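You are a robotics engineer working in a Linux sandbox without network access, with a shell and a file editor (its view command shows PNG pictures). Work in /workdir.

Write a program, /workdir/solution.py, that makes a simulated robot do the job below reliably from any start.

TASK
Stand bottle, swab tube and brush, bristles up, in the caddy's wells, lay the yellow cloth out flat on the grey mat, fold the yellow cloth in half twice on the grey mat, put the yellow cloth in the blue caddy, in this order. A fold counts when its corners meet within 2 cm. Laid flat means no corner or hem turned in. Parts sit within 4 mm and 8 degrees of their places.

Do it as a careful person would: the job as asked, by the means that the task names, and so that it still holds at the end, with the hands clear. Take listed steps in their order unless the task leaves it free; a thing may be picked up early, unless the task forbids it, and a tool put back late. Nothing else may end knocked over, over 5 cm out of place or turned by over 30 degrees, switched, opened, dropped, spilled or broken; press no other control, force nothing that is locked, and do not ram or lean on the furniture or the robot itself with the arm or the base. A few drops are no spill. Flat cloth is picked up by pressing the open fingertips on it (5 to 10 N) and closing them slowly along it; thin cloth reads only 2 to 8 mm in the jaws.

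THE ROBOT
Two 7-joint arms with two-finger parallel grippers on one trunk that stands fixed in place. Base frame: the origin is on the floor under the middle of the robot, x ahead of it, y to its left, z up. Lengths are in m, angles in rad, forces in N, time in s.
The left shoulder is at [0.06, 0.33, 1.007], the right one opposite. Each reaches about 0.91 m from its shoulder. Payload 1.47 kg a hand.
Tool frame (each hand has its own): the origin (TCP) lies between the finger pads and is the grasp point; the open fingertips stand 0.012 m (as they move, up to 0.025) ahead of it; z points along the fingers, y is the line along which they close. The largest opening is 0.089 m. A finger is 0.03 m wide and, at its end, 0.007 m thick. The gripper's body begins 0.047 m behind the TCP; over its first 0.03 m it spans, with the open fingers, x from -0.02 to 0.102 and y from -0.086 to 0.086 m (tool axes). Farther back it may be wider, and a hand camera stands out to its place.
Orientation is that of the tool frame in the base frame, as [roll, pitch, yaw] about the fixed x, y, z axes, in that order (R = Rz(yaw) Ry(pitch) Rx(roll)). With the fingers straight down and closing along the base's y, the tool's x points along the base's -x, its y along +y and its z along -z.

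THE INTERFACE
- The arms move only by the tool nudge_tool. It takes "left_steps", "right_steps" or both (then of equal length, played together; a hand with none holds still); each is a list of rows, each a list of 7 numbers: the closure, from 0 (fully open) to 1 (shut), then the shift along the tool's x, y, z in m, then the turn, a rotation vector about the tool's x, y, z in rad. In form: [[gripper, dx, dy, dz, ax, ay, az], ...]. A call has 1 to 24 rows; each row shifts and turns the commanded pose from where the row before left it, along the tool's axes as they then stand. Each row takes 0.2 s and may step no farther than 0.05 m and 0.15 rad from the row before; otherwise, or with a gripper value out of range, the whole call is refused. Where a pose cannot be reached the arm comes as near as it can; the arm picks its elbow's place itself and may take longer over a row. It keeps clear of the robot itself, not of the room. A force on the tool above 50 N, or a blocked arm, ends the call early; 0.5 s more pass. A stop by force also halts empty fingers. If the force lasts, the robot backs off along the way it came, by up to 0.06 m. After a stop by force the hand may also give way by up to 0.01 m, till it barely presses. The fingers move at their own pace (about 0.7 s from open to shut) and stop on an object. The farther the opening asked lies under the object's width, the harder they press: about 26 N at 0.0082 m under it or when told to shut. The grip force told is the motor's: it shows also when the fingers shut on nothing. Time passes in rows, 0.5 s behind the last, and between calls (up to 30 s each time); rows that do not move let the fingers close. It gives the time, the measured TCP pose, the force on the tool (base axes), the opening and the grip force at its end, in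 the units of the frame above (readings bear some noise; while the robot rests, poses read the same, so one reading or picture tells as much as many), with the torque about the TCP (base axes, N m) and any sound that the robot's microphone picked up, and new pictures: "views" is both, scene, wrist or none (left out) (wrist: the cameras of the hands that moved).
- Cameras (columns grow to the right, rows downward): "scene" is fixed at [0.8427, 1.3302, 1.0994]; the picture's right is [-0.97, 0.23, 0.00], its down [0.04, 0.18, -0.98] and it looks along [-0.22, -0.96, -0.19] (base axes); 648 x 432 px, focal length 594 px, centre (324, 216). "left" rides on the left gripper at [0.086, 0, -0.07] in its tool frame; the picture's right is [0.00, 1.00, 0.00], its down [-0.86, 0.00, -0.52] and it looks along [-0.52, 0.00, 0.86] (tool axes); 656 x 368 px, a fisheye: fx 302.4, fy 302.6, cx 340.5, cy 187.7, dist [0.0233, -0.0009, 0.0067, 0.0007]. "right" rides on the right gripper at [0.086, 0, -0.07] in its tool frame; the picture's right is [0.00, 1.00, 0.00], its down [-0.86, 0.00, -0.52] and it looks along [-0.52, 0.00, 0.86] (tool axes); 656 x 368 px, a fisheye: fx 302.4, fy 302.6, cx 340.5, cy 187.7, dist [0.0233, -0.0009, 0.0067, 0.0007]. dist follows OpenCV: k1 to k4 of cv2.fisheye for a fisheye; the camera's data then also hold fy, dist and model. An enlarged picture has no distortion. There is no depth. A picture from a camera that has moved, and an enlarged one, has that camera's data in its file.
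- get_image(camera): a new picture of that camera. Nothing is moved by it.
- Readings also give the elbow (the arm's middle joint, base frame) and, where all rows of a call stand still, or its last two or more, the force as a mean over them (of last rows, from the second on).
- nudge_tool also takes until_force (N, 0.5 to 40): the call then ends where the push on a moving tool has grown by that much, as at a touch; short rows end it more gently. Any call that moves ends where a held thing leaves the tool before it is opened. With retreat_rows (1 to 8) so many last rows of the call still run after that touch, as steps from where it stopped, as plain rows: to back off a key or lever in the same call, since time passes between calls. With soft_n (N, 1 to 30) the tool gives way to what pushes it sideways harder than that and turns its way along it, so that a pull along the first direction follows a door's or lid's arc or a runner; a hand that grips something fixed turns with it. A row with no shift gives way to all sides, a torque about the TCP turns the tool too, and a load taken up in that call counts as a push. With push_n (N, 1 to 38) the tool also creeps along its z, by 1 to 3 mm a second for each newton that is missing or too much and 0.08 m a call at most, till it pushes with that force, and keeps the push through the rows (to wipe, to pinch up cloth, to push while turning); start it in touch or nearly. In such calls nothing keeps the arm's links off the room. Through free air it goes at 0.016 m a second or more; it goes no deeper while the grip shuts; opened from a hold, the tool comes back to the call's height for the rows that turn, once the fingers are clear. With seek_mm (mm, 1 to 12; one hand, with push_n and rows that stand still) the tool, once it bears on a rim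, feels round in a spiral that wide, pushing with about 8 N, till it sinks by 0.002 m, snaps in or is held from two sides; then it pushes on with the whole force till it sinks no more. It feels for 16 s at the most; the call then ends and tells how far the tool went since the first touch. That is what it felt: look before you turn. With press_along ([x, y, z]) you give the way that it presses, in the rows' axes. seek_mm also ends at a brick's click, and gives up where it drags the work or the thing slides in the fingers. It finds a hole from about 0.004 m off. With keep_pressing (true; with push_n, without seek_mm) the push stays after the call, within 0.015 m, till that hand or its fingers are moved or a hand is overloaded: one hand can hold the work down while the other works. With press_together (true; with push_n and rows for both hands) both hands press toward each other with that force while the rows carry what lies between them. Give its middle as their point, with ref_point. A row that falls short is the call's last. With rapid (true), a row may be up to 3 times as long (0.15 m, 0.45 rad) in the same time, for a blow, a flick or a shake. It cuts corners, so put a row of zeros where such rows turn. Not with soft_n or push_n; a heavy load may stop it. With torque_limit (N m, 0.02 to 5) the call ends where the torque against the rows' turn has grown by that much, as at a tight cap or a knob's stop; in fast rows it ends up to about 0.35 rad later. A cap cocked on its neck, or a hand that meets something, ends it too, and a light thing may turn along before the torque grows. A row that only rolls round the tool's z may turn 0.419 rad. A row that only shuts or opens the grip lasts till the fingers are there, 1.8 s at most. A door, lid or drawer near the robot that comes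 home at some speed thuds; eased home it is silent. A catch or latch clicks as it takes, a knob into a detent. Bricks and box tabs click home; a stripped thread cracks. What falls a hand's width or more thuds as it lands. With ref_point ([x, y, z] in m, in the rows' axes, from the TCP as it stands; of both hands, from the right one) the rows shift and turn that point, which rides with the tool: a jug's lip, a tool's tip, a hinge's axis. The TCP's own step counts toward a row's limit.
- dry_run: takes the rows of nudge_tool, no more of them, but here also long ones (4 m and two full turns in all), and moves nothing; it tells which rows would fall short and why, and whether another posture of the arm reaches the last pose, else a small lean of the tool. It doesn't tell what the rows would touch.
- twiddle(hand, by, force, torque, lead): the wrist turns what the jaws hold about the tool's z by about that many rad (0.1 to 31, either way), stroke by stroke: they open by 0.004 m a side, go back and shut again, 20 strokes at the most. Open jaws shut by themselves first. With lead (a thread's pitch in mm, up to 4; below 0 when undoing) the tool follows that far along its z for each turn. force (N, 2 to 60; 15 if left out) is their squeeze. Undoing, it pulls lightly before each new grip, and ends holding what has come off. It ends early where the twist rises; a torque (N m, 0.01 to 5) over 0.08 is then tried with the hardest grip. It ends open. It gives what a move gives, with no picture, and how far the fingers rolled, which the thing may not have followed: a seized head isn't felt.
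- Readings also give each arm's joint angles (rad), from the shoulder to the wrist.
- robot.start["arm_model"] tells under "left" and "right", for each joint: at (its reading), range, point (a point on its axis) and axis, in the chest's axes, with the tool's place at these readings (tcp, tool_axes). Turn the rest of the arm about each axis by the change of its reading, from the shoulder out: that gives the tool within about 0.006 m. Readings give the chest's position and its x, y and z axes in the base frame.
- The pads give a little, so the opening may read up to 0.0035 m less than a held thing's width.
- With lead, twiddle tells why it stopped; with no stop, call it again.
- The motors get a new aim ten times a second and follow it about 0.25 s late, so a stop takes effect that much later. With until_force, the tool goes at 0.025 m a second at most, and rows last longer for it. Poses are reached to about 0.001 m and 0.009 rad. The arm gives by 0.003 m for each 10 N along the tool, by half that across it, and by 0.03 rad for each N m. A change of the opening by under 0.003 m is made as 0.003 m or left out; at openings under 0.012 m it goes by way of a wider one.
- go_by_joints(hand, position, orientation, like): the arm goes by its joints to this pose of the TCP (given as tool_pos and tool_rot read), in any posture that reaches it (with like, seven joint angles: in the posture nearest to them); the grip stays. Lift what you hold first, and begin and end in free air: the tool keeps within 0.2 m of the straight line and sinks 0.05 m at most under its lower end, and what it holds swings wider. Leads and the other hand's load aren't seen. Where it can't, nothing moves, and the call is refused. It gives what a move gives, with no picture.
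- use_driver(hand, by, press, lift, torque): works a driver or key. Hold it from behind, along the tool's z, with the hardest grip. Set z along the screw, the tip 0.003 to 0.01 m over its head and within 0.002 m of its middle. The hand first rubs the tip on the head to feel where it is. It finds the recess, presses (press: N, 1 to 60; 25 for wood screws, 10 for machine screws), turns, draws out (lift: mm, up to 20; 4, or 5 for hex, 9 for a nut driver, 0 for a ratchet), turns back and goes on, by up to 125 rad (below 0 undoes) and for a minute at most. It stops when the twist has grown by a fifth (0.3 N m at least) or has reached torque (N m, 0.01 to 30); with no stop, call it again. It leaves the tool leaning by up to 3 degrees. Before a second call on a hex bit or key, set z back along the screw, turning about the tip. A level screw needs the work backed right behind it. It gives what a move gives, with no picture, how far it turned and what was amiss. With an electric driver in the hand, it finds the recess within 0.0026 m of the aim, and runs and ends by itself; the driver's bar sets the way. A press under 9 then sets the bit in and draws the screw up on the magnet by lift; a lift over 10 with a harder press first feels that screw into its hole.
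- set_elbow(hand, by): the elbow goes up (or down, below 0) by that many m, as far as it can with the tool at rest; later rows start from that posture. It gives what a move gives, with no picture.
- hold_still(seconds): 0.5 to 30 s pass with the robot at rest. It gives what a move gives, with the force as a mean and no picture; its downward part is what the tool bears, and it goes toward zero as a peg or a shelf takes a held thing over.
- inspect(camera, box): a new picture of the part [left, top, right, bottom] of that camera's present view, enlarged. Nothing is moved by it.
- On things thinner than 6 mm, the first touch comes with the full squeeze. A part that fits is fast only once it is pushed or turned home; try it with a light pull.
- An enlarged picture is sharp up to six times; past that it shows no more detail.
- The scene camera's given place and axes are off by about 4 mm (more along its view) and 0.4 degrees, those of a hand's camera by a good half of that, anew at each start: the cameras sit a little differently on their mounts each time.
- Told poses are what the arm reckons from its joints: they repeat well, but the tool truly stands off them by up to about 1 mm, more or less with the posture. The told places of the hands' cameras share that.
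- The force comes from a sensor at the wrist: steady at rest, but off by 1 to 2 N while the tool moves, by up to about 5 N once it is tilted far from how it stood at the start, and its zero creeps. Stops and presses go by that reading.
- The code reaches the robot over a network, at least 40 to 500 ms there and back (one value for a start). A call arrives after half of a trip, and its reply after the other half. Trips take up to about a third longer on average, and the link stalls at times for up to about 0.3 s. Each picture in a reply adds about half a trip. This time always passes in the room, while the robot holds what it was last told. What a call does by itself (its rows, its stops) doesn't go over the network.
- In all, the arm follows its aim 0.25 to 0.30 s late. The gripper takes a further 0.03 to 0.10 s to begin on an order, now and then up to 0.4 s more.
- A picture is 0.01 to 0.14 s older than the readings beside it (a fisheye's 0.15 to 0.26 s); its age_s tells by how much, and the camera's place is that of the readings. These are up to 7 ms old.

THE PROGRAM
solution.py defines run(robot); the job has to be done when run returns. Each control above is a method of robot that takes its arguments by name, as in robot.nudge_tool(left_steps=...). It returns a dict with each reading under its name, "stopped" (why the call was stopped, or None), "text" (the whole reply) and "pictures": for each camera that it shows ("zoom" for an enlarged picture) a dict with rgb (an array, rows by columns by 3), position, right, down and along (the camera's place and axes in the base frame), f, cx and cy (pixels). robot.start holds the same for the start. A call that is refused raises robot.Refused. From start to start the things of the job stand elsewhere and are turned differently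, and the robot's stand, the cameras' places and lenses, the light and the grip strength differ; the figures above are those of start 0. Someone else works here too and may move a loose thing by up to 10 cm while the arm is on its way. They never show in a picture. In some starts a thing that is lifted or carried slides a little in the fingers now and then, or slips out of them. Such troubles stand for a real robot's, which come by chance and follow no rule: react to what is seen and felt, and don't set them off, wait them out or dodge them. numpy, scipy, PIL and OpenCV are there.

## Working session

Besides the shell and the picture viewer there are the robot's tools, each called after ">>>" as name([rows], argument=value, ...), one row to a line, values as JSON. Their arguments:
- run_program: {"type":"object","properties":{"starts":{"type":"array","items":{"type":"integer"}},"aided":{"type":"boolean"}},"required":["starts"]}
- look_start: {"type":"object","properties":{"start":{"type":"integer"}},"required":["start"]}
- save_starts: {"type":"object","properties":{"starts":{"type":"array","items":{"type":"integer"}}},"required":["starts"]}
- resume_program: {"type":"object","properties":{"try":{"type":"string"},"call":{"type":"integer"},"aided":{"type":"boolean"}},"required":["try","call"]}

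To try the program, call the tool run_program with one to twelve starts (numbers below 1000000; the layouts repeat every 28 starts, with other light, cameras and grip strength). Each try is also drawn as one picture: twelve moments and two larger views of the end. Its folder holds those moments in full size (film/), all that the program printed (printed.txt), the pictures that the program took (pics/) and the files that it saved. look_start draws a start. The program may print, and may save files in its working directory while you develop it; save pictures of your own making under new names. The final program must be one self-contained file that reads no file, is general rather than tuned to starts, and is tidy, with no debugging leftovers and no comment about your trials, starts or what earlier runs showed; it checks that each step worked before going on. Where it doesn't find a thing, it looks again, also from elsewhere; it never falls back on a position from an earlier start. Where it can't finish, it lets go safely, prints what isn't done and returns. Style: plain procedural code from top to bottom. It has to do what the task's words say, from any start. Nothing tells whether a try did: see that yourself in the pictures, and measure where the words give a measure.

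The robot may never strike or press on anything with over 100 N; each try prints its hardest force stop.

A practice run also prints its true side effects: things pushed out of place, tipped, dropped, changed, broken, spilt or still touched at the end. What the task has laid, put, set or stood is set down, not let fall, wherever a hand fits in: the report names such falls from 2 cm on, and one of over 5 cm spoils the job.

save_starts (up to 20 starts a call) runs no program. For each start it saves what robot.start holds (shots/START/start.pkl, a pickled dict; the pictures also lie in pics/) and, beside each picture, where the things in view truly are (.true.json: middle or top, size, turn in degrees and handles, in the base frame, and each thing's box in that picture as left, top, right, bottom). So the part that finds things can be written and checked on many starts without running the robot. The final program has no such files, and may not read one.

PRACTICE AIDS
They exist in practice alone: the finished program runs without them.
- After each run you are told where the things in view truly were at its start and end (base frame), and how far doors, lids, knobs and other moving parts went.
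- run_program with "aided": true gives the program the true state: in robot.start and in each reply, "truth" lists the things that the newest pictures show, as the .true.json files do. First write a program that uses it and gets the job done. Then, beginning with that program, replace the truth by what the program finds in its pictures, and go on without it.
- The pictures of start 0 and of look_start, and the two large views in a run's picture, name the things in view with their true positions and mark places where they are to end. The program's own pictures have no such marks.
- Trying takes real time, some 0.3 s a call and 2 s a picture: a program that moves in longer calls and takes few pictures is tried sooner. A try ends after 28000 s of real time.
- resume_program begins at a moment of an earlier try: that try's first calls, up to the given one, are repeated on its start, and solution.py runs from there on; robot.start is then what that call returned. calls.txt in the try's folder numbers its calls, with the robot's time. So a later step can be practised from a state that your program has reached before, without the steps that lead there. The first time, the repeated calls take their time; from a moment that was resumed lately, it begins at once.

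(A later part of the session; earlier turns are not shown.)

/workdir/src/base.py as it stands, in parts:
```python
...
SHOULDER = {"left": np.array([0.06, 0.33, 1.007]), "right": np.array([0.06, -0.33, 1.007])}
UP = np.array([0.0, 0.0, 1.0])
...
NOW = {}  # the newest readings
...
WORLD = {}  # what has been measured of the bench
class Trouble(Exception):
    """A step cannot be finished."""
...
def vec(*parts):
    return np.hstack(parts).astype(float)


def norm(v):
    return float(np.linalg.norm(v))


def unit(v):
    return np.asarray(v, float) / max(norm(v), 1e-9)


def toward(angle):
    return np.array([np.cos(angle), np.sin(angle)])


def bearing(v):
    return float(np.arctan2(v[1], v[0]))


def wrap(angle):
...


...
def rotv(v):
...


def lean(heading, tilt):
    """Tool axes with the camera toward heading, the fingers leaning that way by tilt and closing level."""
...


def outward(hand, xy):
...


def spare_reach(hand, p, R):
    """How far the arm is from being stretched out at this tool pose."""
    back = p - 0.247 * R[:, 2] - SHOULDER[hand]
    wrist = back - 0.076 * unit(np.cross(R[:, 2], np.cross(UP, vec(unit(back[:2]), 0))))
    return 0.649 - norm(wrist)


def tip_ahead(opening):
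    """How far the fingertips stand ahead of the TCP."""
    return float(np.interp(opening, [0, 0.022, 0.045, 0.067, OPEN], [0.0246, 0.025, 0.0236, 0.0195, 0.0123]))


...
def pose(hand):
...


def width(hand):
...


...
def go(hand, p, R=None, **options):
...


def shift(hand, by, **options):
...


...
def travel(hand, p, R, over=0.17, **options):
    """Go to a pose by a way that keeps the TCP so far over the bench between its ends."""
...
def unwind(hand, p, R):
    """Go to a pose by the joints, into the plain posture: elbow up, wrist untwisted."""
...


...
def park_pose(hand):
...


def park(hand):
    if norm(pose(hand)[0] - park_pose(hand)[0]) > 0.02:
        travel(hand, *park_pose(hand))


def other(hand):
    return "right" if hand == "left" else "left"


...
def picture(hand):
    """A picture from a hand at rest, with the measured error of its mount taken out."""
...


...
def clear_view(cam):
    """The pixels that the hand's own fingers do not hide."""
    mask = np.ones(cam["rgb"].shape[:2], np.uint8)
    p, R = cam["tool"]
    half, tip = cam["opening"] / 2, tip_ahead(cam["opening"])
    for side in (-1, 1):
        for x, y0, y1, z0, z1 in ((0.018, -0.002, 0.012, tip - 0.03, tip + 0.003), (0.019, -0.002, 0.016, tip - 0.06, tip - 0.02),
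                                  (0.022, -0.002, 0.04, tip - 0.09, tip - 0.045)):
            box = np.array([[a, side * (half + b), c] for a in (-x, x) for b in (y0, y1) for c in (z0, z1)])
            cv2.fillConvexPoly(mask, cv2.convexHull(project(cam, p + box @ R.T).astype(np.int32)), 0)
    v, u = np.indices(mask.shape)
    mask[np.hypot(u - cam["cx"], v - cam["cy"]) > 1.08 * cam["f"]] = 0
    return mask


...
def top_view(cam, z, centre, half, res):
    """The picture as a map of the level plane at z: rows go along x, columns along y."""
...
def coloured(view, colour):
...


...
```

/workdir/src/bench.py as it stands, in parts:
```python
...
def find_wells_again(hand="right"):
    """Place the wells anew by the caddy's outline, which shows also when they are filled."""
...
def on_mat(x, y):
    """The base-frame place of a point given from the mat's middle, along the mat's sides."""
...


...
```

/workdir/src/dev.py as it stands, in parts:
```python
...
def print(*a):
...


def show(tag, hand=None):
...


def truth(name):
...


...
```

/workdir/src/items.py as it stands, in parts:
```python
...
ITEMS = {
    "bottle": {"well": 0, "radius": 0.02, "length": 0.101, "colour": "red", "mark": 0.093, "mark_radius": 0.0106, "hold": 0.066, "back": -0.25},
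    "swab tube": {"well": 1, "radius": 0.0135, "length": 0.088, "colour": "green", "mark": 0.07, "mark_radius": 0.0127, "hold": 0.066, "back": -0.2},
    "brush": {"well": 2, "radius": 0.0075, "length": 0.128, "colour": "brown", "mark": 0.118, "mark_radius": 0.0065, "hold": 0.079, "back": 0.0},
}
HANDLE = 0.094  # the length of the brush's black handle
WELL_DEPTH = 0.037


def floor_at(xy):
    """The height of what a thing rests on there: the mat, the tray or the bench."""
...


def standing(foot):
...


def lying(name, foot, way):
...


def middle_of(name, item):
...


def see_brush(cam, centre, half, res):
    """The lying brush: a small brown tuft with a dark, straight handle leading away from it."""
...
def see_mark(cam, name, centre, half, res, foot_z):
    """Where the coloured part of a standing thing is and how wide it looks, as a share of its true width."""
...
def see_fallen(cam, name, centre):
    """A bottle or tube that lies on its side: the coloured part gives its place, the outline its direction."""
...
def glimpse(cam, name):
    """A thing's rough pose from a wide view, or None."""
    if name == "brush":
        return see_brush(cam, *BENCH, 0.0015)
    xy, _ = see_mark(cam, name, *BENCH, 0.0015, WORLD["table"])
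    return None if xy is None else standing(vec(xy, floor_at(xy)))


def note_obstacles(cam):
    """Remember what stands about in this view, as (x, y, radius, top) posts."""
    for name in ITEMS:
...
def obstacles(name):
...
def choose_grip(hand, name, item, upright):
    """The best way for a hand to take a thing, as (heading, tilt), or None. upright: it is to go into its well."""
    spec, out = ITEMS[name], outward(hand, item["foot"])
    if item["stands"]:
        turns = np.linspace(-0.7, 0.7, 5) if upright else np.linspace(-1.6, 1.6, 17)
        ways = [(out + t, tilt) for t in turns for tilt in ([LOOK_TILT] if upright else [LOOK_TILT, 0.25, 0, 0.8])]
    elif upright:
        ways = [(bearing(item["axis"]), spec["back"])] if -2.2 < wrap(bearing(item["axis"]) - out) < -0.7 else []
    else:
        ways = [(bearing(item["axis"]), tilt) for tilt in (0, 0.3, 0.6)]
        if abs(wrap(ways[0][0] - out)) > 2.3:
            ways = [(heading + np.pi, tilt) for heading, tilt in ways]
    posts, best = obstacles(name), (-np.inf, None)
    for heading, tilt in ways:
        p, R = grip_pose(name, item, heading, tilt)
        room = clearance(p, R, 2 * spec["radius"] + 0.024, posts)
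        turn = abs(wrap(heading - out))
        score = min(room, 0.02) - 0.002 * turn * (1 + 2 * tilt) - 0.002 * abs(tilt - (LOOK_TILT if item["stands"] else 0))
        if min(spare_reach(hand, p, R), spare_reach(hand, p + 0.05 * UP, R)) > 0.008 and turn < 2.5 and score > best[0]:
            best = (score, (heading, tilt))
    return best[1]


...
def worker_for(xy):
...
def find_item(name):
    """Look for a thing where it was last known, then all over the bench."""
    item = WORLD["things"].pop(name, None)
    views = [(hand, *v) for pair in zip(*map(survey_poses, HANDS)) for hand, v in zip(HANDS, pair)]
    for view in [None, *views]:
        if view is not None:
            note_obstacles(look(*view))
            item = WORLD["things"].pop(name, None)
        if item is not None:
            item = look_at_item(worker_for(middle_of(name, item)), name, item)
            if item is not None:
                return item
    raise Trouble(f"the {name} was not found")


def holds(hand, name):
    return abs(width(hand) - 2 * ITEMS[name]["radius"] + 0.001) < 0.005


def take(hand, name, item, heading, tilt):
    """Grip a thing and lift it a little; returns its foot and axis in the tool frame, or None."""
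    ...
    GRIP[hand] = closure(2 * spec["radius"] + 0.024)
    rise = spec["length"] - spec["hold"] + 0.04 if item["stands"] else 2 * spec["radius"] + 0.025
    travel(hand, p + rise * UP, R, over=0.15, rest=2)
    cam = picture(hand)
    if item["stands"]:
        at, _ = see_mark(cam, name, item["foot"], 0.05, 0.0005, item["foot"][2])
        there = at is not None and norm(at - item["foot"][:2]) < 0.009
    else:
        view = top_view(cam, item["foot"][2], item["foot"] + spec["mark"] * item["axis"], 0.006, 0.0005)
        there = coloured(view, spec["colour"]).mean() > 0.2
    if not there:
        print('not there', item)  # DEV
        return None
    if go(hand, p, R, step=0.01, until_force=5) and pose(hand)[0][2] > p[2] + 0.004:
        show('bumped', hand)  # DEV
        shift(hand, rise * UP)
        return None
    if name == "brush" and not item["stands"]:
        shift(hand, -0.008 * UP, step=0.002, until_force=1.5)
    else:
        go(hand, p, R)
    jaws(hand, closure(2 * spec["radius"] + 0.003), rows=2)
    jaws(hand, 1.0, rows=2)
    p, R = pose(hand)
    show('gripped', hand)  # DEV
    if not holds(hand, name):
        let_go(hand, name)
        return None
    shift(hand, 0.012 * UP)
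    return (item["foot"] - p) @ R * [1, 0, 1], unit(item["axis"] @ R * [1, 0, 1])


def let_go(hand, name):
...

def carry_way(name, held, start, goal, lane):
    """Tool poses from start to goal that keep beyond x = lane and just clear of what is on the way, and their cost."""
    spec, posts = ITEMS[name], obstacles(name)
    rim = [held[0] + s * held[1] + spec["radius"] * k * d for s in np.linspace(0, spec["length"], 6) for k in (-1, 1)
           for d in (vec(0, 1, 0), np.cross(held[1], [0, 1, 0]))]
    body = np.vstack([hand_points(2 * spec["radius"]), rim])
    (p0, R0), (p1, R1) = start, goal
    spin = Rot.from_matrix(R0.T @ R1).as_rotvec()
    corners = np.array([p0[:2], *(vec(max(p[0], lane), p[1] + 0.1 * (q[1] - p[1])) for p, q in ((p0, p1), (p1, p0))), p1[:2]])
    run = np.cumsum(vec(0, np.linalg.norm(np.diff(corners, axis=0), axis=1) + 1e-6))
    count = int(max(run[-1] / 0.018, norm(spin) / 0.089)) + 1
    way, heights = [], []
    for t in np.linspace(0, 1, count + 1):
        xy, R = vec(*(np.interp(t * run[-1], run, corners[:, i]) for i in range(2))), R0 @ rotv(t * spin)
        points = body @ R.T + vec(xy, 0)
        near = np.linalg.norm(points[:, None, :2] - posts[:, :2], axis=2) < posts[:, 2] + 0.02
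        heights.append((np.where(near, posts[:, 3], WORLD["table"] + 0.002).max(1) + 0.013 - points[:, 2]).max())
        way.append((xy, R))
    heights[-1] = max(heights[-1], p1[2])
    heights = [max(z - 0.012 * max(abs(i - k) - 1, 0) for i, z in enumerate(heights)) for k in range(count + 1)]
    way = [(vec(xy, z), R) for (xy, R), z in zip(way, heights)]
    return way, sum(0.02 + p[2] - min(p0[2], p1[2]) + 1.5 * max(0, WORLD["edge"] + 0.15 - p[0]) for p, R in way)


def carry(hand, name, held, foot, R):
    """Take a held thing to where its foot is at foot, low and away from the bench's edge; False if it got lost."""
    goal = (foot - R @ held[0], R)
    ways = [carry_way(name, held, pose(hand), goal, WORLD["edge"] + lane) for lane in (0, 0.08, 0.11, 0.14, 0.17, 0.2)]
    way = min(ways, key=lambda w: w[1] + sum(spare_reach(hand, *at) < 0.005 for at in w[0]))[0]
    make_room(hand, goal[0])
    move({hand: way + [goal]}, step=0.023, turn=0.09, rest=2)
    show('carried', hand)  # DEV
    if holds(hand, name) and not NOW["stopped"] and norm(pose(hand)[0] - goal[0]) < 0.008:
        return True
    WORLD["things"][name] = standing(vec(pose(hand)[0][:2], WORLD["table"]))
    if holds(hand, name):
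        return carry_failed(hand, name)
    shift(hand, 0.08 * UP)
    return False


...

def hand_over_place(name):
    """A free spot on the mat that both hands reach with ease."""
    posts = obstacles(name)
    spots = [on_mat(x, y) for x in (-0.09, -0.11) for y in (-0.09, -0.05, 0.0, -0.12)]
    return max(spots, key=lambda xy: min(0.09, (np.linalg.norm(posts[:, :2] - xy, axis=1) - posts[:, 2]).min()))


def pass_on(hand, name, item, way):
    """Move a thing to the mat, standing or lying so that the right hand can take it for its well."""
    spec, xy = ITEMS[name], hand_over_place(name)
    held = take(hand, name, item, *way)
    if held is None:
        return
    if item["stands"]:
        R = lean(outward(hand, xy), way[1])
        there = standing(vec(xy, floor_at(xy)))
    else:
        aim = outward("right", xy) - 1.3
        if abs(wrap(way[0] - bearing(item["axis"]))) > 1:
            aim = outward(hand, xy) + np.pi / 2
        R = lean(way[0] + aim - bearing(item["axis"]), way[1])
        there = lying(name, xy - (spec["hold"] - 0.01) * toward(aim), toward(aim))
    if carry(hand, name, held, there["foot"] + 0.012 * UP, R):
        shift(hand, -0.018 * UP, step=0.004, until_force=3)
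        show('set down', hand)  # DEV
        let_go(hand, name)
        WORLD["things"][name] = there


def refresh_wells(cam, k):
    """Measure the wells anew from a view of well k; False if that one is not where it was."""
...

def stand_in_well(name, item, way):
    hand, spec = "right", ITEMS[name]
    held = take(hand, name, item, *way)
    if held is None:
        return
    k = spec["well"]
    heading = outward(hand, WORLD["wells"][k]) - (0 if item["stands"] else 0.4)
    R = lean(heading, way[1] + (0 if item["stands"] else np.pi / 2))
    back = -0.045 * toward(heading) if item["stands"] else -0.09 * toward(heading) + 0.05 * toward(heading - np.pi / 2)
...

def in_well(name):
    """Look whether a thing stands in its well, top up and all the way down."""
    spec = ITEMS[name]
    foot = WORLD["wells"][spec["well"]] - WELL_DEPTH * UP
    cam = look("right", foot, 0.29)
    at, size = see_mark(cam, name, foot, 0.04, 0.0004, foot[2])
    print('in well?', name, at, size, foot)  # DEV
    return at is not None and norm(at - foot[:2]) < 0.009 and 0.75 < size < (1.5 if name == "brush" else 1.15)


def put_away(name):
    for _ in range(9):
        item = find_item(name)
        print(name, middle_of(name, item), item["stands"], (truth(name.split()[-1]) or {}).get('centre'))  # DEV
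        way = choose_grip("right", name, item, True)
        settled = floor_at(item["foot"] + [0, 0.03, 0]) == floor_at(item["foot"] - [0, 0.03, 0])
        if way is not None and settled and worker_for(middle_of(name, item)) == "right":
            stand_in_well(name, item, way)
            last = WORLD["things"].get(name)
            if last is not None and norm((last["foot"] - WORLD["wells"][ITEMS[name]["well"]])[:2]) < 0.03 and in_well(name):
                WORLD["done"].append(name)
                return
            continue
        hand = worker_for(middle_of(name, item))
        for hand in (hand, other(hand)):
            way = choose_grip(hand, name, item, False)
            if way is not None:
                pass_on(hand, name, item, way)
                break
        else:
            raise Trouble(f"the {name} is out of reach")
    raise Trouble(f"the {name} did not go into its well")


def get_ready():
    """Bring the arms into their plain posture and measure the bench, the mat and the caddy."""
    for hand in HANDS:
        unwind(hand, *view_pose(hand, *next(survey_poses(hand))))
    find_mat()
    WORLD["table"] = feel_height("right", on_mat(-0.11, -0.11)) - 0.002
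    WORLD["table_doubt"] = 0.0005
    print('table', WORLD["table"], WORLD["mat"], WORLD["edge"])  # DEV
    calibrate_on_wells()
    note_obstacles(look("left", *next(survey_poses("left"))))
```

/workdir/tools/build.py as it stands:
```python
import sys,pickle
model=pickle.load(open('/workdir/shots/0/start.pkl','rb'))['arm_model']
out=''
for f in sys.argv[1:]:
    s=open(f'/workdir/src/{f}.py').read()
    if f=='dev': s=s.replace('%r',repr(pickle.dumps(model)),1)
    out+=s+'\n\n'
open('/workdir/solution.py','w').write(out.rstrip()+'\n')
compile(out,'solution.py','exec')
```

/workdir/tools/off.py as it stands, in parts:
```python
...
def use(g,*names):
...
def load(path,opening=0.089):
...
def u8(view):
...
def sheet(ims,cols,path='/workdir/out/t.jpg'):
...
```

```bash
cd /workdir && python3 - <<'E'
s=open('src/items.py').read()
old=s[s.index('def stand_in_well'):s.index('def in_well')]
new='''def lower_into_well(hand, over, R):
    """Feel the held thing into its well, trying beside the aim if it has shifted in the fingers; returns how deep it went."""
    ahead, clear = vec(unit(R[:2, 0] + R[:2, 2]), 0), CLEAR
    for offset in (0, -0.003, 0.003, -0.006, 0.006):
        go(hand, over + offset * ahead + clear * UP, R, step=0.02, rest=1)
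        go(hand, over + offset * ahead - (WELL_DEPTH + 0.005) * UP, R, step=0.004, until_force=3.5)
        depth = over[2] - pose(hand)[0][2]
        show(f'in depth {depth:.4f}', hand)  # DEV
        if depth > 0.008 or not holds(hand):
            break
        clear = 0.006 - depth
        shift(hand, 0.006 * UP)
    return depth


def stand_in_well(name, item, way):
    hand, k = "right", ITEMS[name]["well"]
    held = take(hand, name, item, *way)
    if held is None:
        return
    well, heading = WORLD["wells"][k], outward(hand, WORLD["wells"][k])
    if item["stands"]:
        R, back = lean(heading, way[1]), -0.045 * toward(heading)
    else:
        # Turning it up with the fingers still pointing sideways keeps the wrist above the hand.
        heading -= 0.5
        R, back = lean(heading, way[1] + np.pi / 2), -0.14 * toward(heading) + 0.05 * toward(heading - np.pi / 2)
        if not carry(hand, name, held, vec(middle_of(name, item), well[2] + CLEAR), lean(way[0], way[1] + np.pi / 2)):
            return
    if not carry(hand, name, held, well + vec(back, CLEAR), R):
        return
    if not (item["stands"] or NOW[hand + "_joint angles"][5] > 0.3) or not refresh_wells(picture(hand), k):
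        put_back(hand, name, item, held, way)
        park(hand, plain=True)
        find_wells_again()
        return
    well = WORLD["wells"][k]
    if not carry(hand, name, held, well + CLEAR * UP, R):
        return
    depth = lower_into_well(hand, well - R @ held[0], R)
    if depth > 0.008 or not holds(hand):
        let_go(hand, name)
        WORLD["things"][name] = standing(well - WELL_DEPTH * UP)
    else:
        shift(hand, CLEAR * UP)
        put_back(hand, name, item, (held[0] + min(depth, 0) * held[1], held[1]), way)


def put_back(hand, name, item, held, way):
    """Return a held thing to where it was taken, for a fresh grip."""
    if carry(hand, name, held, item["foot"] + CLEAR * UP, lean(*way)):
        set_down(hand, name)
        WORLD["things"][name] = item


'''
s=s.replace(old,new)
s=s.replace('''def holds(hand, name):
    return abs(width(hand) - 2 * ITEMS[name]["radius"] + 0.001) < 0.005
''','''def holds(hand):
    return width(hand) > 0.008
''')
s=s.replace('''    if not holds(hand, name):
        let_go(hand, name)
        return None
    shift(hand, 0.012 * UP)''','''    if abs(width(hand) - 2 * spec["radius"] + 0.001) > 0.005:
        let_go(hand, name)
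        return None
    shift(hand, CLEAR * UP)''')
s=s.replace('.max(1) + 0.013 - points','.max(1) + CLEAR - points')
s=s.replace('WELL_DEPTH = 0.037\n','WELL_DEPTH = 0.037\nCLEAR = 0.022  # the room kept under a carried thing\n')
old=s[s.index('    if holds(hand, name) and not NOW'):s.index('def hand_over_place')]
s=s.replace(old,'''    if holds(hand) and not NOW["stopped"] and norm(pose(hand)[0] - goal[0]) < 0.008:
        return True
    WORLD["things"][name] = standing(vec(pose(hand)[0][:2], WORLD["table"]))
    if holds(hand):
        set_down(hand, name)
    else:
        shift(hand, 0.08 * UP)
    park(hand, plain=True)
    return False


def set_down(hand, name):
    """Lower a held thing till it bears, then let it go."""
    shift(hand, (WORLD["table"] + 0.015 - pose(hand)[0][2]) * UP, step=0.004, until_force=3)
    show('set down', hand)  # DEV
    let_go(hand, name)


''')
s=s.replace('''there["foot"] + 0.012 * UP, R):
        shift(hand, -0.018 * UP, step=0.004, until_force=3)
        show('set down', hand)  # DEV
        let_go(hand, name)
''','''there["foot"] + CLEAR * UP, R):
        set_down(hand, name)
''')
s=s.replace('''if -2.2 < wrap(bearing(item["axis"]) - out) < -0.7 else []''','''if -1.9 < wrap(bearing(item["axis"]) - out) < -0.9 and floor_at(item["foot"]) < WORLD["table"] + 0.003 else []''')
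open('src/items.py','w').write(s)
s=open('src/base.py').read()
old=s[s.index('def park(hand)'):s.index('def other')]
s=s.replace(old,'''def park(hand, plain=False):
    """Send a hand to its own side; its arm is untwisted there if asked, or if it needs it."""
    if norm(pose(hand)[0] - park_pose(hand)[0]) > 0.02:
        travel(hand, *park_pose(hand))
    joints = NOW[hand + "_joint angles"]
    print('park', hand, joints)  # DEV
    if plain or max(abs(joints[2]), abs(joints[4]), abs(joints[6])) > 1.6:
        unwind(hand, *park_pose(hand))


''')
open('src/base.py','w').write(s)
E
grep -n "holds(" src/items.py; python3 tools/build.py base bench items dev e5
```

```text
227:def holds(hand):
308:    if holds(hand) and not NOW["stopped"] and norm(pose(hand)[0] - goal[0]) < 0.008:
311:    if holds(hand):
370:        if depth > 0.008 or not holds(hand):
402:    if depth > 0.008 or not holds(hand):
```

>>> run_program(starts=[1,2,8,18,25,7], aided=true)

```text
start 1: the program ran to its end; ended at 337 s after 191 calls; force stops 0; side effects: none; picture: runs/018_start1/film.png
truly, at the start (base frame, m): flux cleaner bottle middle [0.534, 0.335, 0.79], turned 116.0 degrees; swab tube middle [0.517, 0.615, 0.784], turned 92.0 degrees; flux brush middle [0.568, 0.497, 0.747], turned 179.0 degrees; yellow cloth middle [0.766, 0.458, 0.759], its own corners [[0.808, 0.498, 0.741], [0.788, 0.351, 0.741], [0.794, 0.365, 0.743], [0.644, 0.544, 0.741]], 33% lying open; grey mat top [0.71, 0.13, 0.742], turned -90.0 degrees; blue caddy top [0.647, -0.19, 0.744], turned -90.0 degrees; blue caddy middle [0.675, -0.19, 0.76], turned -90.0 degrees
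truly, at the end (base frame, m): flux cleaner bottle middle [0.783, -0.127, 0.794], turned 57.0 degrees; swab tube middle [0.783, -0.197, 0.788], turned 10.0 degrees; flux brush middle [0.663, -0.029, 0.763], turned -28.0 degrees; yellow cloth middle [0.766, 0.458, 0.759], its own corners [[0.808, 0.498, 0.741], [0.788, 0.351, 0.741], [0.794, 0.365, 0.743], [0.644, 0.544, 0.741]], 33% lying open; grey mat top [0.71, 0.13, 0.742], turned -90.0 degrees; blue caddy top [0.647, -0.19, 0.744], turned -90.0 degrees; blue caddy middle [0.675, -0.19, 0.76], turned -90.0 degrees
TROUBLE the brush did not go into its well

start 2: the program ran to its end; ended at 532 s after 266 calls; force stops 0; side effects: none; picture: runs/018_start2/film.png
truly, at the start (base frame, m): flux cleaner bottle middle [0.576, 0.331, 0.79], turned -107.0 degrees; swab tube middle [0.517, 0.233, 0.784], turned -88.0 degrees; flux brush middle [0.563, 0.466, 0.747], turned 175.0 degrees; yellow cloth middle [0.773, 0.434, 0.76], its own corners [[0.787, 0.468, 0.741], [0.857, 0.396, 0.769], [0.834, 0.377, 0.784], [0.643, 0.454, 0.741]], 28% lying open; grey mat top [0.71, 0.08, 0.742], turned -90.0 degrees; blue caddy top [0.647, -0.24, 0.744], turned -90.0 degrees; blue caddy middle [0.675, -0.24, 0.76], turned -90.0 degrees
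truly, at the end (base frame, m): flux cleaner bottle middle [0.782, -0.177, 0.794], turned -154.0 degrees; swab tube middle [0.783, -0.248, 0.788], turned -130.0 degrees; flux brush middle [0.668, -0.172, 0.752], turned -119.0 degrees; yellow cloth middle [0.773, 0.434, 0.76], its own corners [[0.787, 0.468, 0.741], [0.857, 0.396, 0.769], [0.834, 0.377, 0.784], [0.643, 0.454, 0.741]], 28% lying open; grey mat top [0.71, 0.08, 0.742], turned -90.0 degrees; blue caddy top [0.647, -0.24, 0.744], turned -90.0 degrees; blue caddy middle [0.675, -0.24, 0.76], turned -90.0 degrees
TROUBLE the brush did not go into its well

start 8: the program ran to its end; ended at 563 s after 263 calls; force stops 0; side effects: none; picture: runs/018_start8/film.png
truly, at the start (base frame, m): flux cleaner bottle middle [0.679, 0.583, 0.79], turned -114.0 degrees; swab tube middle [0.56, 0.33, 0.784], turned -42.0 degrees; flux brush middle [0.547, 0.489, 0.747], turned -162.0 degrees; yellow cloth middle [0.743, 0.467, 0.757], its own corners [[0.761, 0.498, 0.741], [0.82, 0.436, 0.741], [0.807, 0.422, 0.772], [0.604, 0.513, 0.741]], 30% lying open; grey mat top [0.71, 0.13, 0.742], turned -90.0 degrees; blue caddy top [0.647, -0.19, 0.744], turned -90.0 degrees; blue caddy middle [0.675, -0.19, 0.76], turned -90.0 degrees
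truly, at the end (base frame, m): flux cleaner bottle middle [0.782, -0.127, 0.794], turned -179.0 degrees; swab tube middle [0.782, -0.198, 0.788], turned -93.0 degrees; flux brush middle [0.62, 0.042, 0.749], turned -130.0 degrees; yellow cloth middle [0.743, 0.467, 0.757], its own corners [[0.761, 0.498, 0.741], [0.82, 0.436, 0.741], [0.807, 0.422, 0.772], [0.604, 0.513, 0.741]], 30% lying open; grey mat top [0.71, 0.13, 0.742], turned -90.0 degrees; blue caddy top [0.647, -0.19, 0.744], turned -90.0 degrees; blue caddy middle [0.675, -0.19, 0.76], turned -90.0 degrees
TROUBLE the brush did not go into its well

start 18: the program ran to its end; ended at 566 s after 254 calls; force stops 0; side effects: none; picture: runs/018_start18/film.png
truly, at the start (base frame, m): flux cleaner bottle middle [0.556, 0.297, 0.79], turned -89.0 degrees; swab tube middle [0.547, 0.369, 0.784], turned -97.0 degrees; flux brush middle [0.661, 0.536, 0.747], turned 154.0 degrees; yellow cloth middle [0.791, 0.41, 0.757], its own corners [[0.809, 0.454, 0.741], [0.878, 0.397, 0.741], [0.861, 0.352, 0.76], [0.651, 0.439, 0.741]], 30% lying open; grey mat top [0.71, 0.08, 0.742], turned -90.0 degrees; blue caddy top [0.647, -0.24, 0.744], turned -90.0 degrees; blue caddy middle [0.675, -0.24, 0.76], turned -90.0 degrees
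truly, at the end (base frame, m): flux cleaner bottle middle [0.783, -0.179, 0.794], turned -96.0 degrees; swab tube middle [0.784, -0.249, 0.788], turned 81.0 degrees; flux brush middle [0.704, -0.044, 0.75], turned 46.0 degrees; yellow cloth middle [0.791, 0.41, 0.757], its own corners [[0.809, 0.454, 0.741], [0.878, 0.397, 0.741], [0.861, 0.352, 0.76], [0.651, 0.439, 0.741]], 30% lying open; grey mat top [0.71, 0.08, 0.742], turned -90.0 degrees; blue caddy top [0.647, -0.24, 0.744], turned -90.0 degrees; blue caddy middle [0.675, -0.24, 0.76], turned -90.0 degrees
TROUBLE the brush did not go into its well

start 25: the program ran to its end; ended at 563 s after 267 calls; force stops 0; side effects: none; picture: runs/018_start25/film.png
truly, at the start (base frame, m): flux cleaner bottle middle [0.532, 0.28, 0.791], turned 68.0 degrees; swab tube middle [0.58, 0.344, 0.784], turned 62.0 degrees; flux brush middle [0.567, 0.467, 0.747], turned 174.0 degrees; yellow cloth middle [0.749, 0.443, 0.756], its own corners [[0.778, 0.458, 0.743], [0.824, 0.393, 0.749], [0.794, 0.364, 0.777], [0.623, 0.519, 0.741]], 33% lying open; grey mat top [0.71, 0.08, 0.742], turned -90.0 degrees; blue caddy top [0.647, -0.24, 0.744], turned -90.0 degrees; blue caddy middle [0.675, -0.24, 0.76], turned -90.0 degrees
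truly, at the end (base frame, m): flux cleaner bottle middle [0.782, -0.179, 0.794], turned 14.0 degrees; swab tube middle [0.783, -0.248, 0.788], turned 6.0 degrees; flux brush middle [0.676, -0.036, 0.75], turned -142.0 degrees; yellow cloth middle [0.749, 0.443, 0.756], its own corners [[0.778, 0.458, 0.743], [0.824, 0.393, 0.749], [0.794, 0.364, 0.777], [0.623, 0.519, 0.741]], 33% lying open; grey mat top [0.71, 0.08, 0.742], turned -90.0 degrees; blue caddy top [0.647, -0.24, 0.744], turned -90.0 degrees; blue caddy middle [0.675, -0.24, 0.76], turned -90.0 degrees
TROUBLE the brush did not go into its well

start 7: the program ran to its end; ended at 586 s after 271 calls; force stops 0; side effects: none; picture: runs/018_start7/film.png
truly, at the start (base frame, m): flux cleaner bottle middle [0.537, 0.303, 0.79], turned -100.0 degrees; swab tube middle [0.56, 0.393, 0.784], turned -103.0 degrees; flux brush middle [0.549, 0.502, 0.747], turned 166.0 degrees; yellow cloth middle [0.773, 0.41, 0.759], its own corners [[0.795, 0.468, 0.741], [0.843, 0.36, 0.741], [0.84, 0.365, 0.768], [0.649, 0.47, 0.741]], 27% lying open; grey mat top [0.71, 0.08, 0.742], turned -90.0 degrees; blue caddy top [0.647, -0.24, 0.744], turned -90.0 degrees; blue caddy middle [0.675, -0.24, 0.76], turned -90.0 degrees
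truly, at the end (base frame, m): flux cleaner bottle middle [0.782, -0.178, 0.794], turned 168.0 degrees; swab tube middle [0.782, -0.248, 0.788], turned -164.0 degrees; flux brush middle [0.617, -0.007, 0.749], turned -133.0 degrees; yellow cloth middle [0.773, 0.41, 0.759], its own corners [[0.795, 0.468, 0.741], [0.843, 0.36, 0.741], [0.84, 0.365, 0.768], [0.649, 0.47, 0.741]], 27% lying open; grey mat top [0.71, 0.08, 0.742], turned -90.0 degrees; blue caddy top [0.647, -0.24, 0.744], turned -90.0 degrees; blue caddy middle [0.675, -0.24, 0.76], turned -90.0 degrees
TROUBLE the brush did not go into its well
```

```bash
cd /workdir; for s in 1 2 8 18 ; do echo == $s; grep -A60 -m1 "^brush" runs/018_start$s/log.txt | grep -v "^park" | tail -n +5 | cut -c1-170 | head -14; done; for s in 1 2 8 18 25 7; do echo $s $(grep -c "left the tool" runs/018_start$s/log.txt) $(grep -c gripped runs/018_start$s/log.txt); done
```

```text
== 1
brush [0.619  0.0474] False [0.618, 0.048, 0.749]
[240.8] gripped stop= | r p=[0.63   0.0379 0.7676] w=0.0144 gf=27.6 F=[-0.3, -0.6, 3.0]
[246.2] carried stop=stopped in row 20 (right hand): the held thing left the tool; the comm | r p=[0.6048 0.0588 0.8825] w=0.0000 gf=22.0 F=[-0.3, -0.3, 2.2]
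brush [ 0.6572 -0.0077] False [0.657, -0.006, 0.75]
[267.7] gripped stop= | r p=[ 0.6626 -0.0218  0.7675] w=0.0147 gf=27.1 F=[-0.5, -0.1, 3.1]
[271.9] carried stop= | r p=[ 0.6537 -0.0057  0.8413] w=0.0147 gf=27.1 F=[-0.1, -0.7, 0.6]
[274.1] set down stop=stopped in row 8 (right hand): the force on the tool changed by as muc | r p=[ 0.6535 -0.006   0.8176] w=0.0144 gf=27.0 F=[-0.1, -0.8, 1.3]
brush [ 0.6632 -0.0314] False [0.663, -0.029, 0.763]
not there {'foot': array([0.6395, 0.0281, 0.7498]), 'axis': array([ 0.3707, -0.9287,  0.    ]), 'stands': False}
brush [ 0.6632 -0.0317] False [0.663, -0.029, 0.763]
not there {'foot': array([0.6395, 0.0278, 0.7498]), 'axis': array([ 0.3707, -0.9287,  0.    ]), 'stands': False}
brush [ 0.6634 -0.032 ] False [0.663, -0.029, 0.763]
not there {'foot': array([0.6397, 0.0275, 0.7498]), 'axis': array([ 0.3707, -0.9287,  0.    ]), 'stands': False}
brush [ 0.6632 -0.0316] False [0.663, -0.029, 0.763]
== 2
[211.0] gripped stop= | l p=[0.6109 0.4305 0.7651] w=0.0143 gf=27.9 F=[-0.7, 0.0, 2.4]
[221.6] carried stop= | l p=[ 0.6254 -0.0108  0.7877] w=0.0143 gf=27.6 F=[0.1, 0.2, -0.2]
[223.9] set down stop=stopped in row 8 (left hand): the force on the tool changed by as much | l p=[ 0.6254 -0.0108  0.7673] w=0.0143 gf=27.9 F=[0.2, 0.0, 0.5]
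brush [ 0.6134 -0.0005] False [0.613, 0.001, 0.749]
[244.4] gripped stop= | r p=[ 0.6242 -0.0111  0.7674] w=0.0147 gf=27.5 F=[-0.6, -0.3, 2.8]
[250.6] carried stop= | r p=[0.6001 0.0118 0.8819] w=0.0143 gf=27.7 F=[-0.1, -0.1, -0.2]
[255.9] carried stop= | r p=[ 0.6187 -0.2816  0.8808] w=0.0143 gf=27.4 F=[-0.2, -0.1, -0.1]
well 2 [ 0.783  -0.3083  0.7804] None [1.038, 0.543, -0.641, 2.334, -2.11, 1.114, 3.016]
[261.6] carried stop= | r p=[ 0.6235 -0.0102  0.7898] w=0.0143 gf=28.3 F=[-0.3, -0.1, -0.1]
[263.8] set down stop=stopped in row 8 (right hand): the force on the tool changed by as muc | r p=[ 0.6236 -0.0106  0.7677] w=0.0143 gf=27.3 F=[-0.2, 0.0, 0.8]
caddy box [ 0.6763 -0.239 ] [1. 0.] 0.27749999999999997 0.22199999999999998
brush [0.6111 0.0005] False [0.61, 0.002, 0.749]
[286.6] gripped stop= | r p=[ 0.6217 -0.0092  0.7674] w=0.0147 gf=27.9 F=[-0.6, -0.2, 3.0]
[292.8] carried stop= | r p=[0.5981 0.0126 0.8804] w=0.0143 gf=27.5 F=[-0.1, -0.2, 0.0]
== 8
brush [0.6205 0.0416] False [0.619, 0.042, 0.749]
[219.5] gripped stop= | r p=[0.6324 0.0314 0.7675] w=0.0143 gf=27.4 F=[-0.1, -0.2, 3.0]
[225.8] carried stop= | r p=[0.6075 0.0533 0.8823] w=0.0143 gf=27.4 F=[0.2, 0.8, 0.2]
[231.0] carried stop= | r p=[ 0.6168 -0.2424  0.882 ] w=0.0143 gf=27.0 F=[0.2, 0.7, 0.2]
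well 2 [ 0.7829 -0.2582  0.7806] None [0.949, 0.496, -0.48, 2.33, -2.138, 1.183, 2.965]
[236.8] carried stop= | r p=[0.6318 0.031  0.7903] w=0.0143 gf=27.4 F=[0.1, 0.0, 0.4]
[239.0] set down stop=stopped in row 7 (right hand): the force on the tool changed by as muc | r p=[0.6319 0.0311 0.7678] w=0.0143 gf=26.7 F=[0.2, -0.2, 1.2]
caddy box [ 0.677  -0.1895] [1. 0.] 0.2759999999999999 0.22199999999999998
brush [0.6204 0.0413] False [0.619, 0.042, 0.749]
[264.3] gripped stop= | r p=[0.6323 0.0319 0.7675] w=0.0149 gf=27.5 F=[-0.1, 0.2, 3.7]
[270.6] carried stop= | r p=[0.6076 0.053  0.8821] w=0.0149 gf=26.9 F=[0.5, 0.8, 0.3]
[275.8] carried stop= | r p=[ 0.62   -0.2422  0.8833] w=0.0149 gf=27.2 F=[0.1, 0.8, 0.4]
well 2 [ 0.785  -0.257   0.7806] None [0.923, 0.494, -0.459, 2.325, -2.15, 1.19, 2.958]
[281.5] carried stop= | r p=[0.6314 0.0316 0.7889] w=0.0143 gf=27.6 F=[0.1, 0.3, 0.4]
== 18
brush [0.6552 0.2358] False [0.653, 0.238, 0.749]
[293.4] gripped stop= | l p=[0.6697 0.2297 0.7674] w=0.0148 gf=27.6 F=[-0.5, 0.1, 3.1]
[299.5] carried stop= | l p=[ 0.6268 -0.0173  0.7933] w=0.0148 gf=27.7 F=[-0.3, 0.0, 0.0]
[302.2] set down stop=stopped in row 9 (left hand): the force on the tool changed by as much | l p=[ 0.6267 -0.0171  0.7675] w=0.0148 gf=27.6 F=[-0.1, 0.3, 1.1]
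brush [ 0.6143 -0.006 ] False [0.614, -0.004, 0.749]
[326.2] gripped stop= | r p=[ 0.6249 -0.0168  0.7673] w=0.0148 gf=27.5 F=[0.3, -0.2, 2.7]
[332.9] carried stop= | r p=[0.6009 0.0062 0.8813] w=0.0148 gf=27.3 F=[-0.4, -0.9, -1.1]
[338.6] carried stop= | r p=[ 0.6194 -0.282   0.8822] w=0.0144 gf=27.3 F=[-0.1, -1.5, -1.6]
well 2 [ 0.782  -0.3087  0.7805] None [0.956, 0.511, -0.557, 2.337, -2.128, 1.152, 2.986]
[344.8] carried stop= | r p=[ 0.6233 -0.0177  0.7882] w=0.0144 gf=27.7 F=[0.5, 0.2, 0.1]
[347.2] set down stop=stopped in row 8 (right hand): the force on the tool changed by as muc | r p=[ 0.6236 -0.0181  0.7674] w=0.0144 gf=27.1 F=[0.7, -0.2, 0.3]
caddy box [ 0.6763 -0.242 ] [1. 0.] 0.27749999999999997 0.22199999999999998
brush [ 0.6115 -0.0082] False [0.612, -0.006, 0.749]
[375.2] gripped stop= | r p=[ 0.6233 -0.019   0.7672] w=0.0144 gf=27.4 F=[-0.2, -0.3, 3.1]
1 1 8
2 2 13
8 0 13
18 3 13
25 1 13
7 0 13
```

```bash
cd /workdir && grep -B3 -A2 "left the tool" runs/018_start{2,18,25}/log.txt | grep -v park | cut -c1-200; cat > tools/t1.py <<'E'
import sys; sys.path.insert(0,'tools')
from off import *
use(globals(),'base','bench','items')
ims=[]
for f in sorted(glob.glob('runs/018_start8/pics/*right.png')):
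    cam=load(f,0.0147)
    if abs(cam['tool'][1][2,2])<0.1:
        g=vec(0.783,-0.258,0.78)
        v=top_view(cam,0.78,g,0.04,0.0002); ims+=[cam['rgb'],u8(v)]; break
ims.append(load(sorted(glob.glob('runs/018_start1/pics/*right.png'))[-3])['rgb'])
sheet(ims,2)
E
python3 tools/t1.py
```

```text
runs/018_start2/log.txt-brush [0.5611 0.4649] False [0.563, 0.466, 0.747]
runs/018_start2/log.txt-[183.3] gripped stop= | l p=[0.5593 0.4514 0.7655] w=0.0147 gf=27.9 F=[-0.8, 0.0, 2.6]
runs/018_start2/log.txt:[188.3] carried stop=stopped in row 7 (left hand): the held thing left the tool; the comman | l p=[0.6438 0.4137 0.8363] w=0.0035 gf=0.0 F=[0.0, 0.1, -0.7]
runs/018_start2/log.txt-brush [0.6117 0.4457] False [0.614, 0.447, 0.748]
--
runs/018_start2/log.txt-[510.7] carried stop= | r p=[0.5946 0.01   0.8818] w=0.0147 gf=27.4 F=[-0.5, 0.2, 0.0]
runs/018_start2/log.txt-[516.0] carried stop= | r p=[ 0.6212 -0.2796  0.8812] w=0.0143 gf=26.4 F=[-0.6, 0.1, 0.0]
runs/018_start2/log.txt-well 2 [ 0.7843 -0.3065  0.7804] None [0.915, 0.506, -0.513, 2.334, -2.143, 1.171, 2.99]
runs/018_start2/log.txt:[519.3] carried stop=stopped in row 12 (right hand): the held thing left the tool; the comm | r p=[ 0.6637 -0.1356  0.8766] w=0.0000 gf=21.3 F=[-0.8, 0.2, 0.3]
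--
runs/018_start18/log.txt-swab tube [0.5484 0.3678] True [0.547, 0.369, 0.784]
runs/018_start18/log.txt-[135.8] gripped stop= | l p=[0.5456 0.367  0.8119] w=0.0256 gf=27.8 F=[-1.7, 0.3, 0.9]
runs/018_start18/log.txt:[143.8] carried stop=stopped in row 16 (left hand): the held thing left the tool; the comma | l p=[0.6664 0.2015 0.8353] w=0.0000 gf=22.7 F=[-1.1, 0.2, 0.5]
runs/018_start18/log.txt-swab tube [0.5367 0.234 ] False [0.535, 0.236, 0.755]
--
runs/018_start18/log.txt-[468.7] carried stop= | r p=[0.6025 0.0039 0.882 ] w=0.0144 gf=28.0 F=[-0.1, -0.8, -1.5]
runs/018_start18/log.txt-[474.8] carried stop= | r p=[ 0.6214 -0.2819  0.883 ] w=0.0144 gf=27.5 F=[-0.2, -1.8, -1.6]
runs/018_start18/log.txt-well 2 [ 0.7843 -0.3087  0.7805] None [1.133, 0.586, -0.744, 2.321, -2.093, 1.056, 3.044]
runs/018_start18/log.txt:[480.3] carried stop=stopped in row 20 (right hand): the held thing left the tool; the comm | r p=[ 0.6273 -0.0206  0.7965] w=0.0000 gf=22.8 F=[0.7, 0.2, 0.3]
--
runs/018_start18/log.txt-caddy box [ 0.6763 -0.2405] [1. 0.] 0.27749999999999997 0.22199999999999998
runs/018_start18/log.txt-brush [ 0.6505 -0.035 ] False [0.65, -0.033, 0.749]
runs/018_start18/log.txt-[554.3] gripped stop= | r p=[ 0.6619 -0.0451  0.7674] w=0.0144 gf=27.8 F=[0.1, -0.3, 2.7]
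runs/018_start18/log.txt:[559.5] carried stop=stopped in row 15 (right hand): the held thing left the tool; the comm | r p=[ 0.6692 -0.0253  0.848 ] w=0.0000 gf=22.6 F=[0.4, -1.1, -0.7]
--
runs/018_start25/log.txt-caddy box [ 0.6777 -0.2397] [1. 0.] 0.27449999999999997 0.22049999999999997
runs/018_start25/log.txt-brush [0.617  0.0019] False [0.615, 0.003, 0.749]
runs/018_start25/log.txt-[548.9] gripped stop= | r p=[ 0.6283 -0.0082  0.7672] w=0.0150 gf=27.7 F=[1.1, -1.0, 2.4]
runs/018_start25/log.txt:[554.7] carried stop=stopped in row 19 (right hand): the held thing left the tool; the comm | r p=[0.6099 0.0147 0.8796] w=0.0000 gf=20.0 F=[0.4, 0.7, -0.9]
```

View /workdir/out/t.jpg

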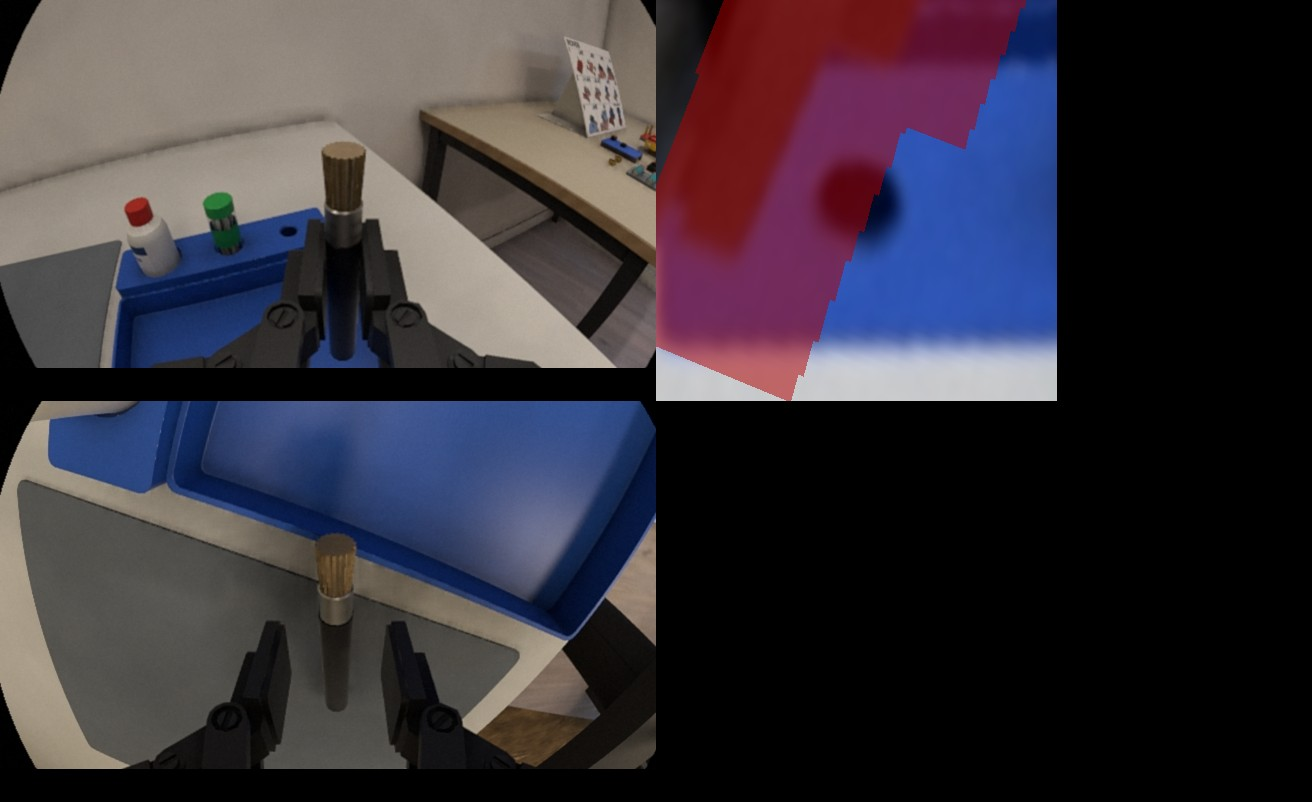

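```bash
cd /workdir && python3 - <<'E'
s=open('src/base.py').read()
old=s[s.index('    back = p - 0.247'):s.index('def tip_ahead')]
s=s.replace(old,'''    back = p - 0.247 * R[:, 2] - SHOULDER[hand]
    return 0.649 - norm(back - 0.076 * unit(back - (back @ R[:, 2]) * R[:, 2]))


''')
s=s.replace('''((0.018, -0.002, 0.012, tip - 0.03, tip + 0.003), (0.019, -0.002, 0.016, tip - 0.06, tip - 0.02),''','''((0.017, -0.002, 0.01, tip - 0.03, tip + 0.002), (0.018, -0.002, 0.016, tip - 0.06, tip - 0.022),''')
open('src/base.py','w').write(s)

s=open('src/items.py').read()
s=s.replace('''-0.14 * toward(heading) + 0.05 * toward(heading - np.pi / 2)''','''-0.13 * toward(heading) + 0.075 * toward(heading - np.pi / 2)''')
s=s.replace('''vec(middle_of(name, item), well[2] + CLEAR), lean''','''vec(middle_of(name, item), item["foot"][2] + CLEAR), lean''')
s=s.replace('''ways = [(bearing(item["axis"]), spec["back"])] if -1.9 < wrap(bearing(item["axis"]) - out) < -0.9 and floor_at(item["foot"]) < WORLD["table"] + 0.003 else []''',
'''ways = [(bearing(item["axis"]), spec["back"])] if -1.3 < wrap(bearing(item["axis"]) - out) < -0.7 and item.get("laid") else []''')
s=s.replace('aim = outward("right", xy) - 1.3','aim = outward("right", xy) - 1.0')
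old=s[s.index('def hand_over_place'):s.index('def pass_on')]
s=s.replace(old,'''def hand_over_place(name, stands):
    """A free spot on the mat that both hands reach with ease."""
    posts = obstacles(name)
    spots = [on_mat(x, y) for x in ((0, -0.05) if stands else (-0.08, -0.11)) for y in (-0.07, -0.1, -0.02)]
    return max(spots, key=lambda xy: min(0.09, (np.linalg.norm(posts[:, :2] - xy, axis=1) - posts[:, 2]).min()))


''')
s=s.replace('hand_over_place(name)\n','hand_over_place(name, item["stands"])\n')
s=s.replace('''        there = lying(name, xy - (spec["hold"] - 0.01) * toward(aim), toward(aim))''','''        there = dict(lying(name, xy - (spec["hold"] - 0.01) * toward(aim), toward(aim)), laid=True)''')
s=s.replace('''    item = WORLD["things"].pop(name, None)
    views =''','''    item = known = WORLD["things"].pop(name, None)
    views =''')
s=s.replace('''            if item is not None:
                return item
    raise Trouble(f"the {name} was not found")''','''            if item is not None:
                item["laid"] = known is not None and known.get("laid") and norm(item["foot"] - known["foot"]) < 0.03
                return item
    raise Trouble(f"the {name} was not found")''')
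s=s.replace('''        view = top_view(cam, item["foot"][2], item["foot"] + spec["mark"] * item["axis"], 0.006, 0.0005)
        there = coloured(view, spec["colour"]).mean() > 0.2
''','''        mark = item["foot"] + spec["mark"] * item["axis"]
        there = any(coloured(top_view(cam, mark[2] + up, mark, 0.006, 0.0005), spec["colour"]).mean() > 0.2
                    for up in ([0] if item["laid"] else np.arange(0, 0.05, 0.01)))
''')
# lanes
s=s.replace('def carry_way(name, held, start, goal, lane):','def carry_way(name, held, start, goal, lane, ramp):')
s=s.replace('''*(vec(max(p[0], lane), p[1] + 0.1 * (q[1] - p[1])) for p, q in ((p0, p1), (p1, p0))), p1[:2]])''','''*(vec(max(p[0], lane), p0[1] + t * (p1[1] - p0[1])) for p, t in ((p0, ramp), (p1, 0.9))), p1[:2]])''')
s=s.replace('''1.5 * max(0, WORLD["edge"] + 0.15 - p[0]) for p, R in way)''','''max(0, WORLD["edge"] + margin - p[0]) for p, R in way)''')
s=s.replace('''    way = [(vec(xy, z), R) for (xy, R), z in zip(way, heights)]
''','''    way = [(vec(xy, z), R) for (xy, R), z in zip(way, heights)]
    margin = 0.2 if upright else 0.11
''')
s=s.replace('''R0 @ rotv(t * spin)
        points''','''R0 @ rotv(min(t * count * 0.089 / max(norm(spin), 1e-6), 1) * spin if not upright else t * spin)
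        points''')
s=s.replace('''    way, heights = [], []
    for t in np''','''    upright = (R0 @ held[1])[2] > 0.7
    way, heights = [], []
    for t in np''')
s=s.replace('''WORLD["edge"] + lane) for lane in (0, 0.08, 0.11, 0.14, 0.17, 0.2)]''','''WORLD["edge"] + lane, ramp) for lane in (0, 0.08, 0.11, 0.15, 0.2) for ramp in (0.1, 0.5)]''')
# a standing brush, and things found already in their wells
s=s.replace('''        if name == "brush":
            item = see_brush(cam, xy, 0.2, 0.0006)
        else:
            at, size = see_mark(cam, name, xy, 0.16, 0.0005, floor_at(xy))
            if at is None:
                return None
            item = standing(vec(at, floor_at(at))) if size > 0.82 else see_fallen(cam, name, at)
''','''        item = see_brush(cam, xy, 0.2, 0.0006) if name == "brush" else None
        if item is None:
            at, size = see_mark(cam, name, xy, 0.07 if name == "brush" else 0.16, 0.0005, floor_at(xy))
            if at is None or name == "brush" and not 0.75 < size < 1.6:
                return None
            item = standing(vec(at, floor_at(at))) if size > 0.82 or name == "brush" else see_fallen(cam, name, at)
''')
old=s[s.index('def put_away'):s.index('def get_ready')]
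s=s.replace(old,'''def near_its_well(name, within):
    item = WORLD["things"].get(name)
    return item is not None and item["stands"] and norm((item["foot"] - WORLD["wells"][ITEMS[name]["well"]])[:2]) < within


def put_away(name):
    for _ in range(12):
        item = find_item(name)
        print(name, middle_of(name, item), item["stands"], (truth(name.split()[-1]) or {}).get('centre'))  # DEV
        if near_its_well(name, 0.11):
            find_wells_again()
        hand = worker_for(middle_of(name, item))
        way = choose_grip(hand, name, item, True) if hand == "right" else None
        level = not item["stands"] or len({floor_at(item["foot"] + [0, y, 0]) for y in (-0.02, 0.02)}) == 1
        if way is not None and level and not near_its_well(name, 0.008):
            stand_in_well(name, item, way)
        elif not near_its_well(name, 0.008):
            ways = [(h, choose_grip(h, name, item, False)) for h in (hand, other(hand))]
            hand, way = next(((h, w) for h, w in ways if w is not None), (None, None))
            if way is None:
                raise Trouble(f"the {name} is out of reach")
            pass_on(hand, name, item, way)
        if near_its_well(name, 0.008) and in_well(name):
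            WORLD["done"].append(name)
            return
    raise Trouble(f"the {name} did not go into its well")


''')
s=s.replace('''    out = outward(hand, item["foot"])''','''XXX''')
open('src/items.py','w').write(s)
E
python3 tools/build.py base bench items dev e5
```

```text
(no output)
```

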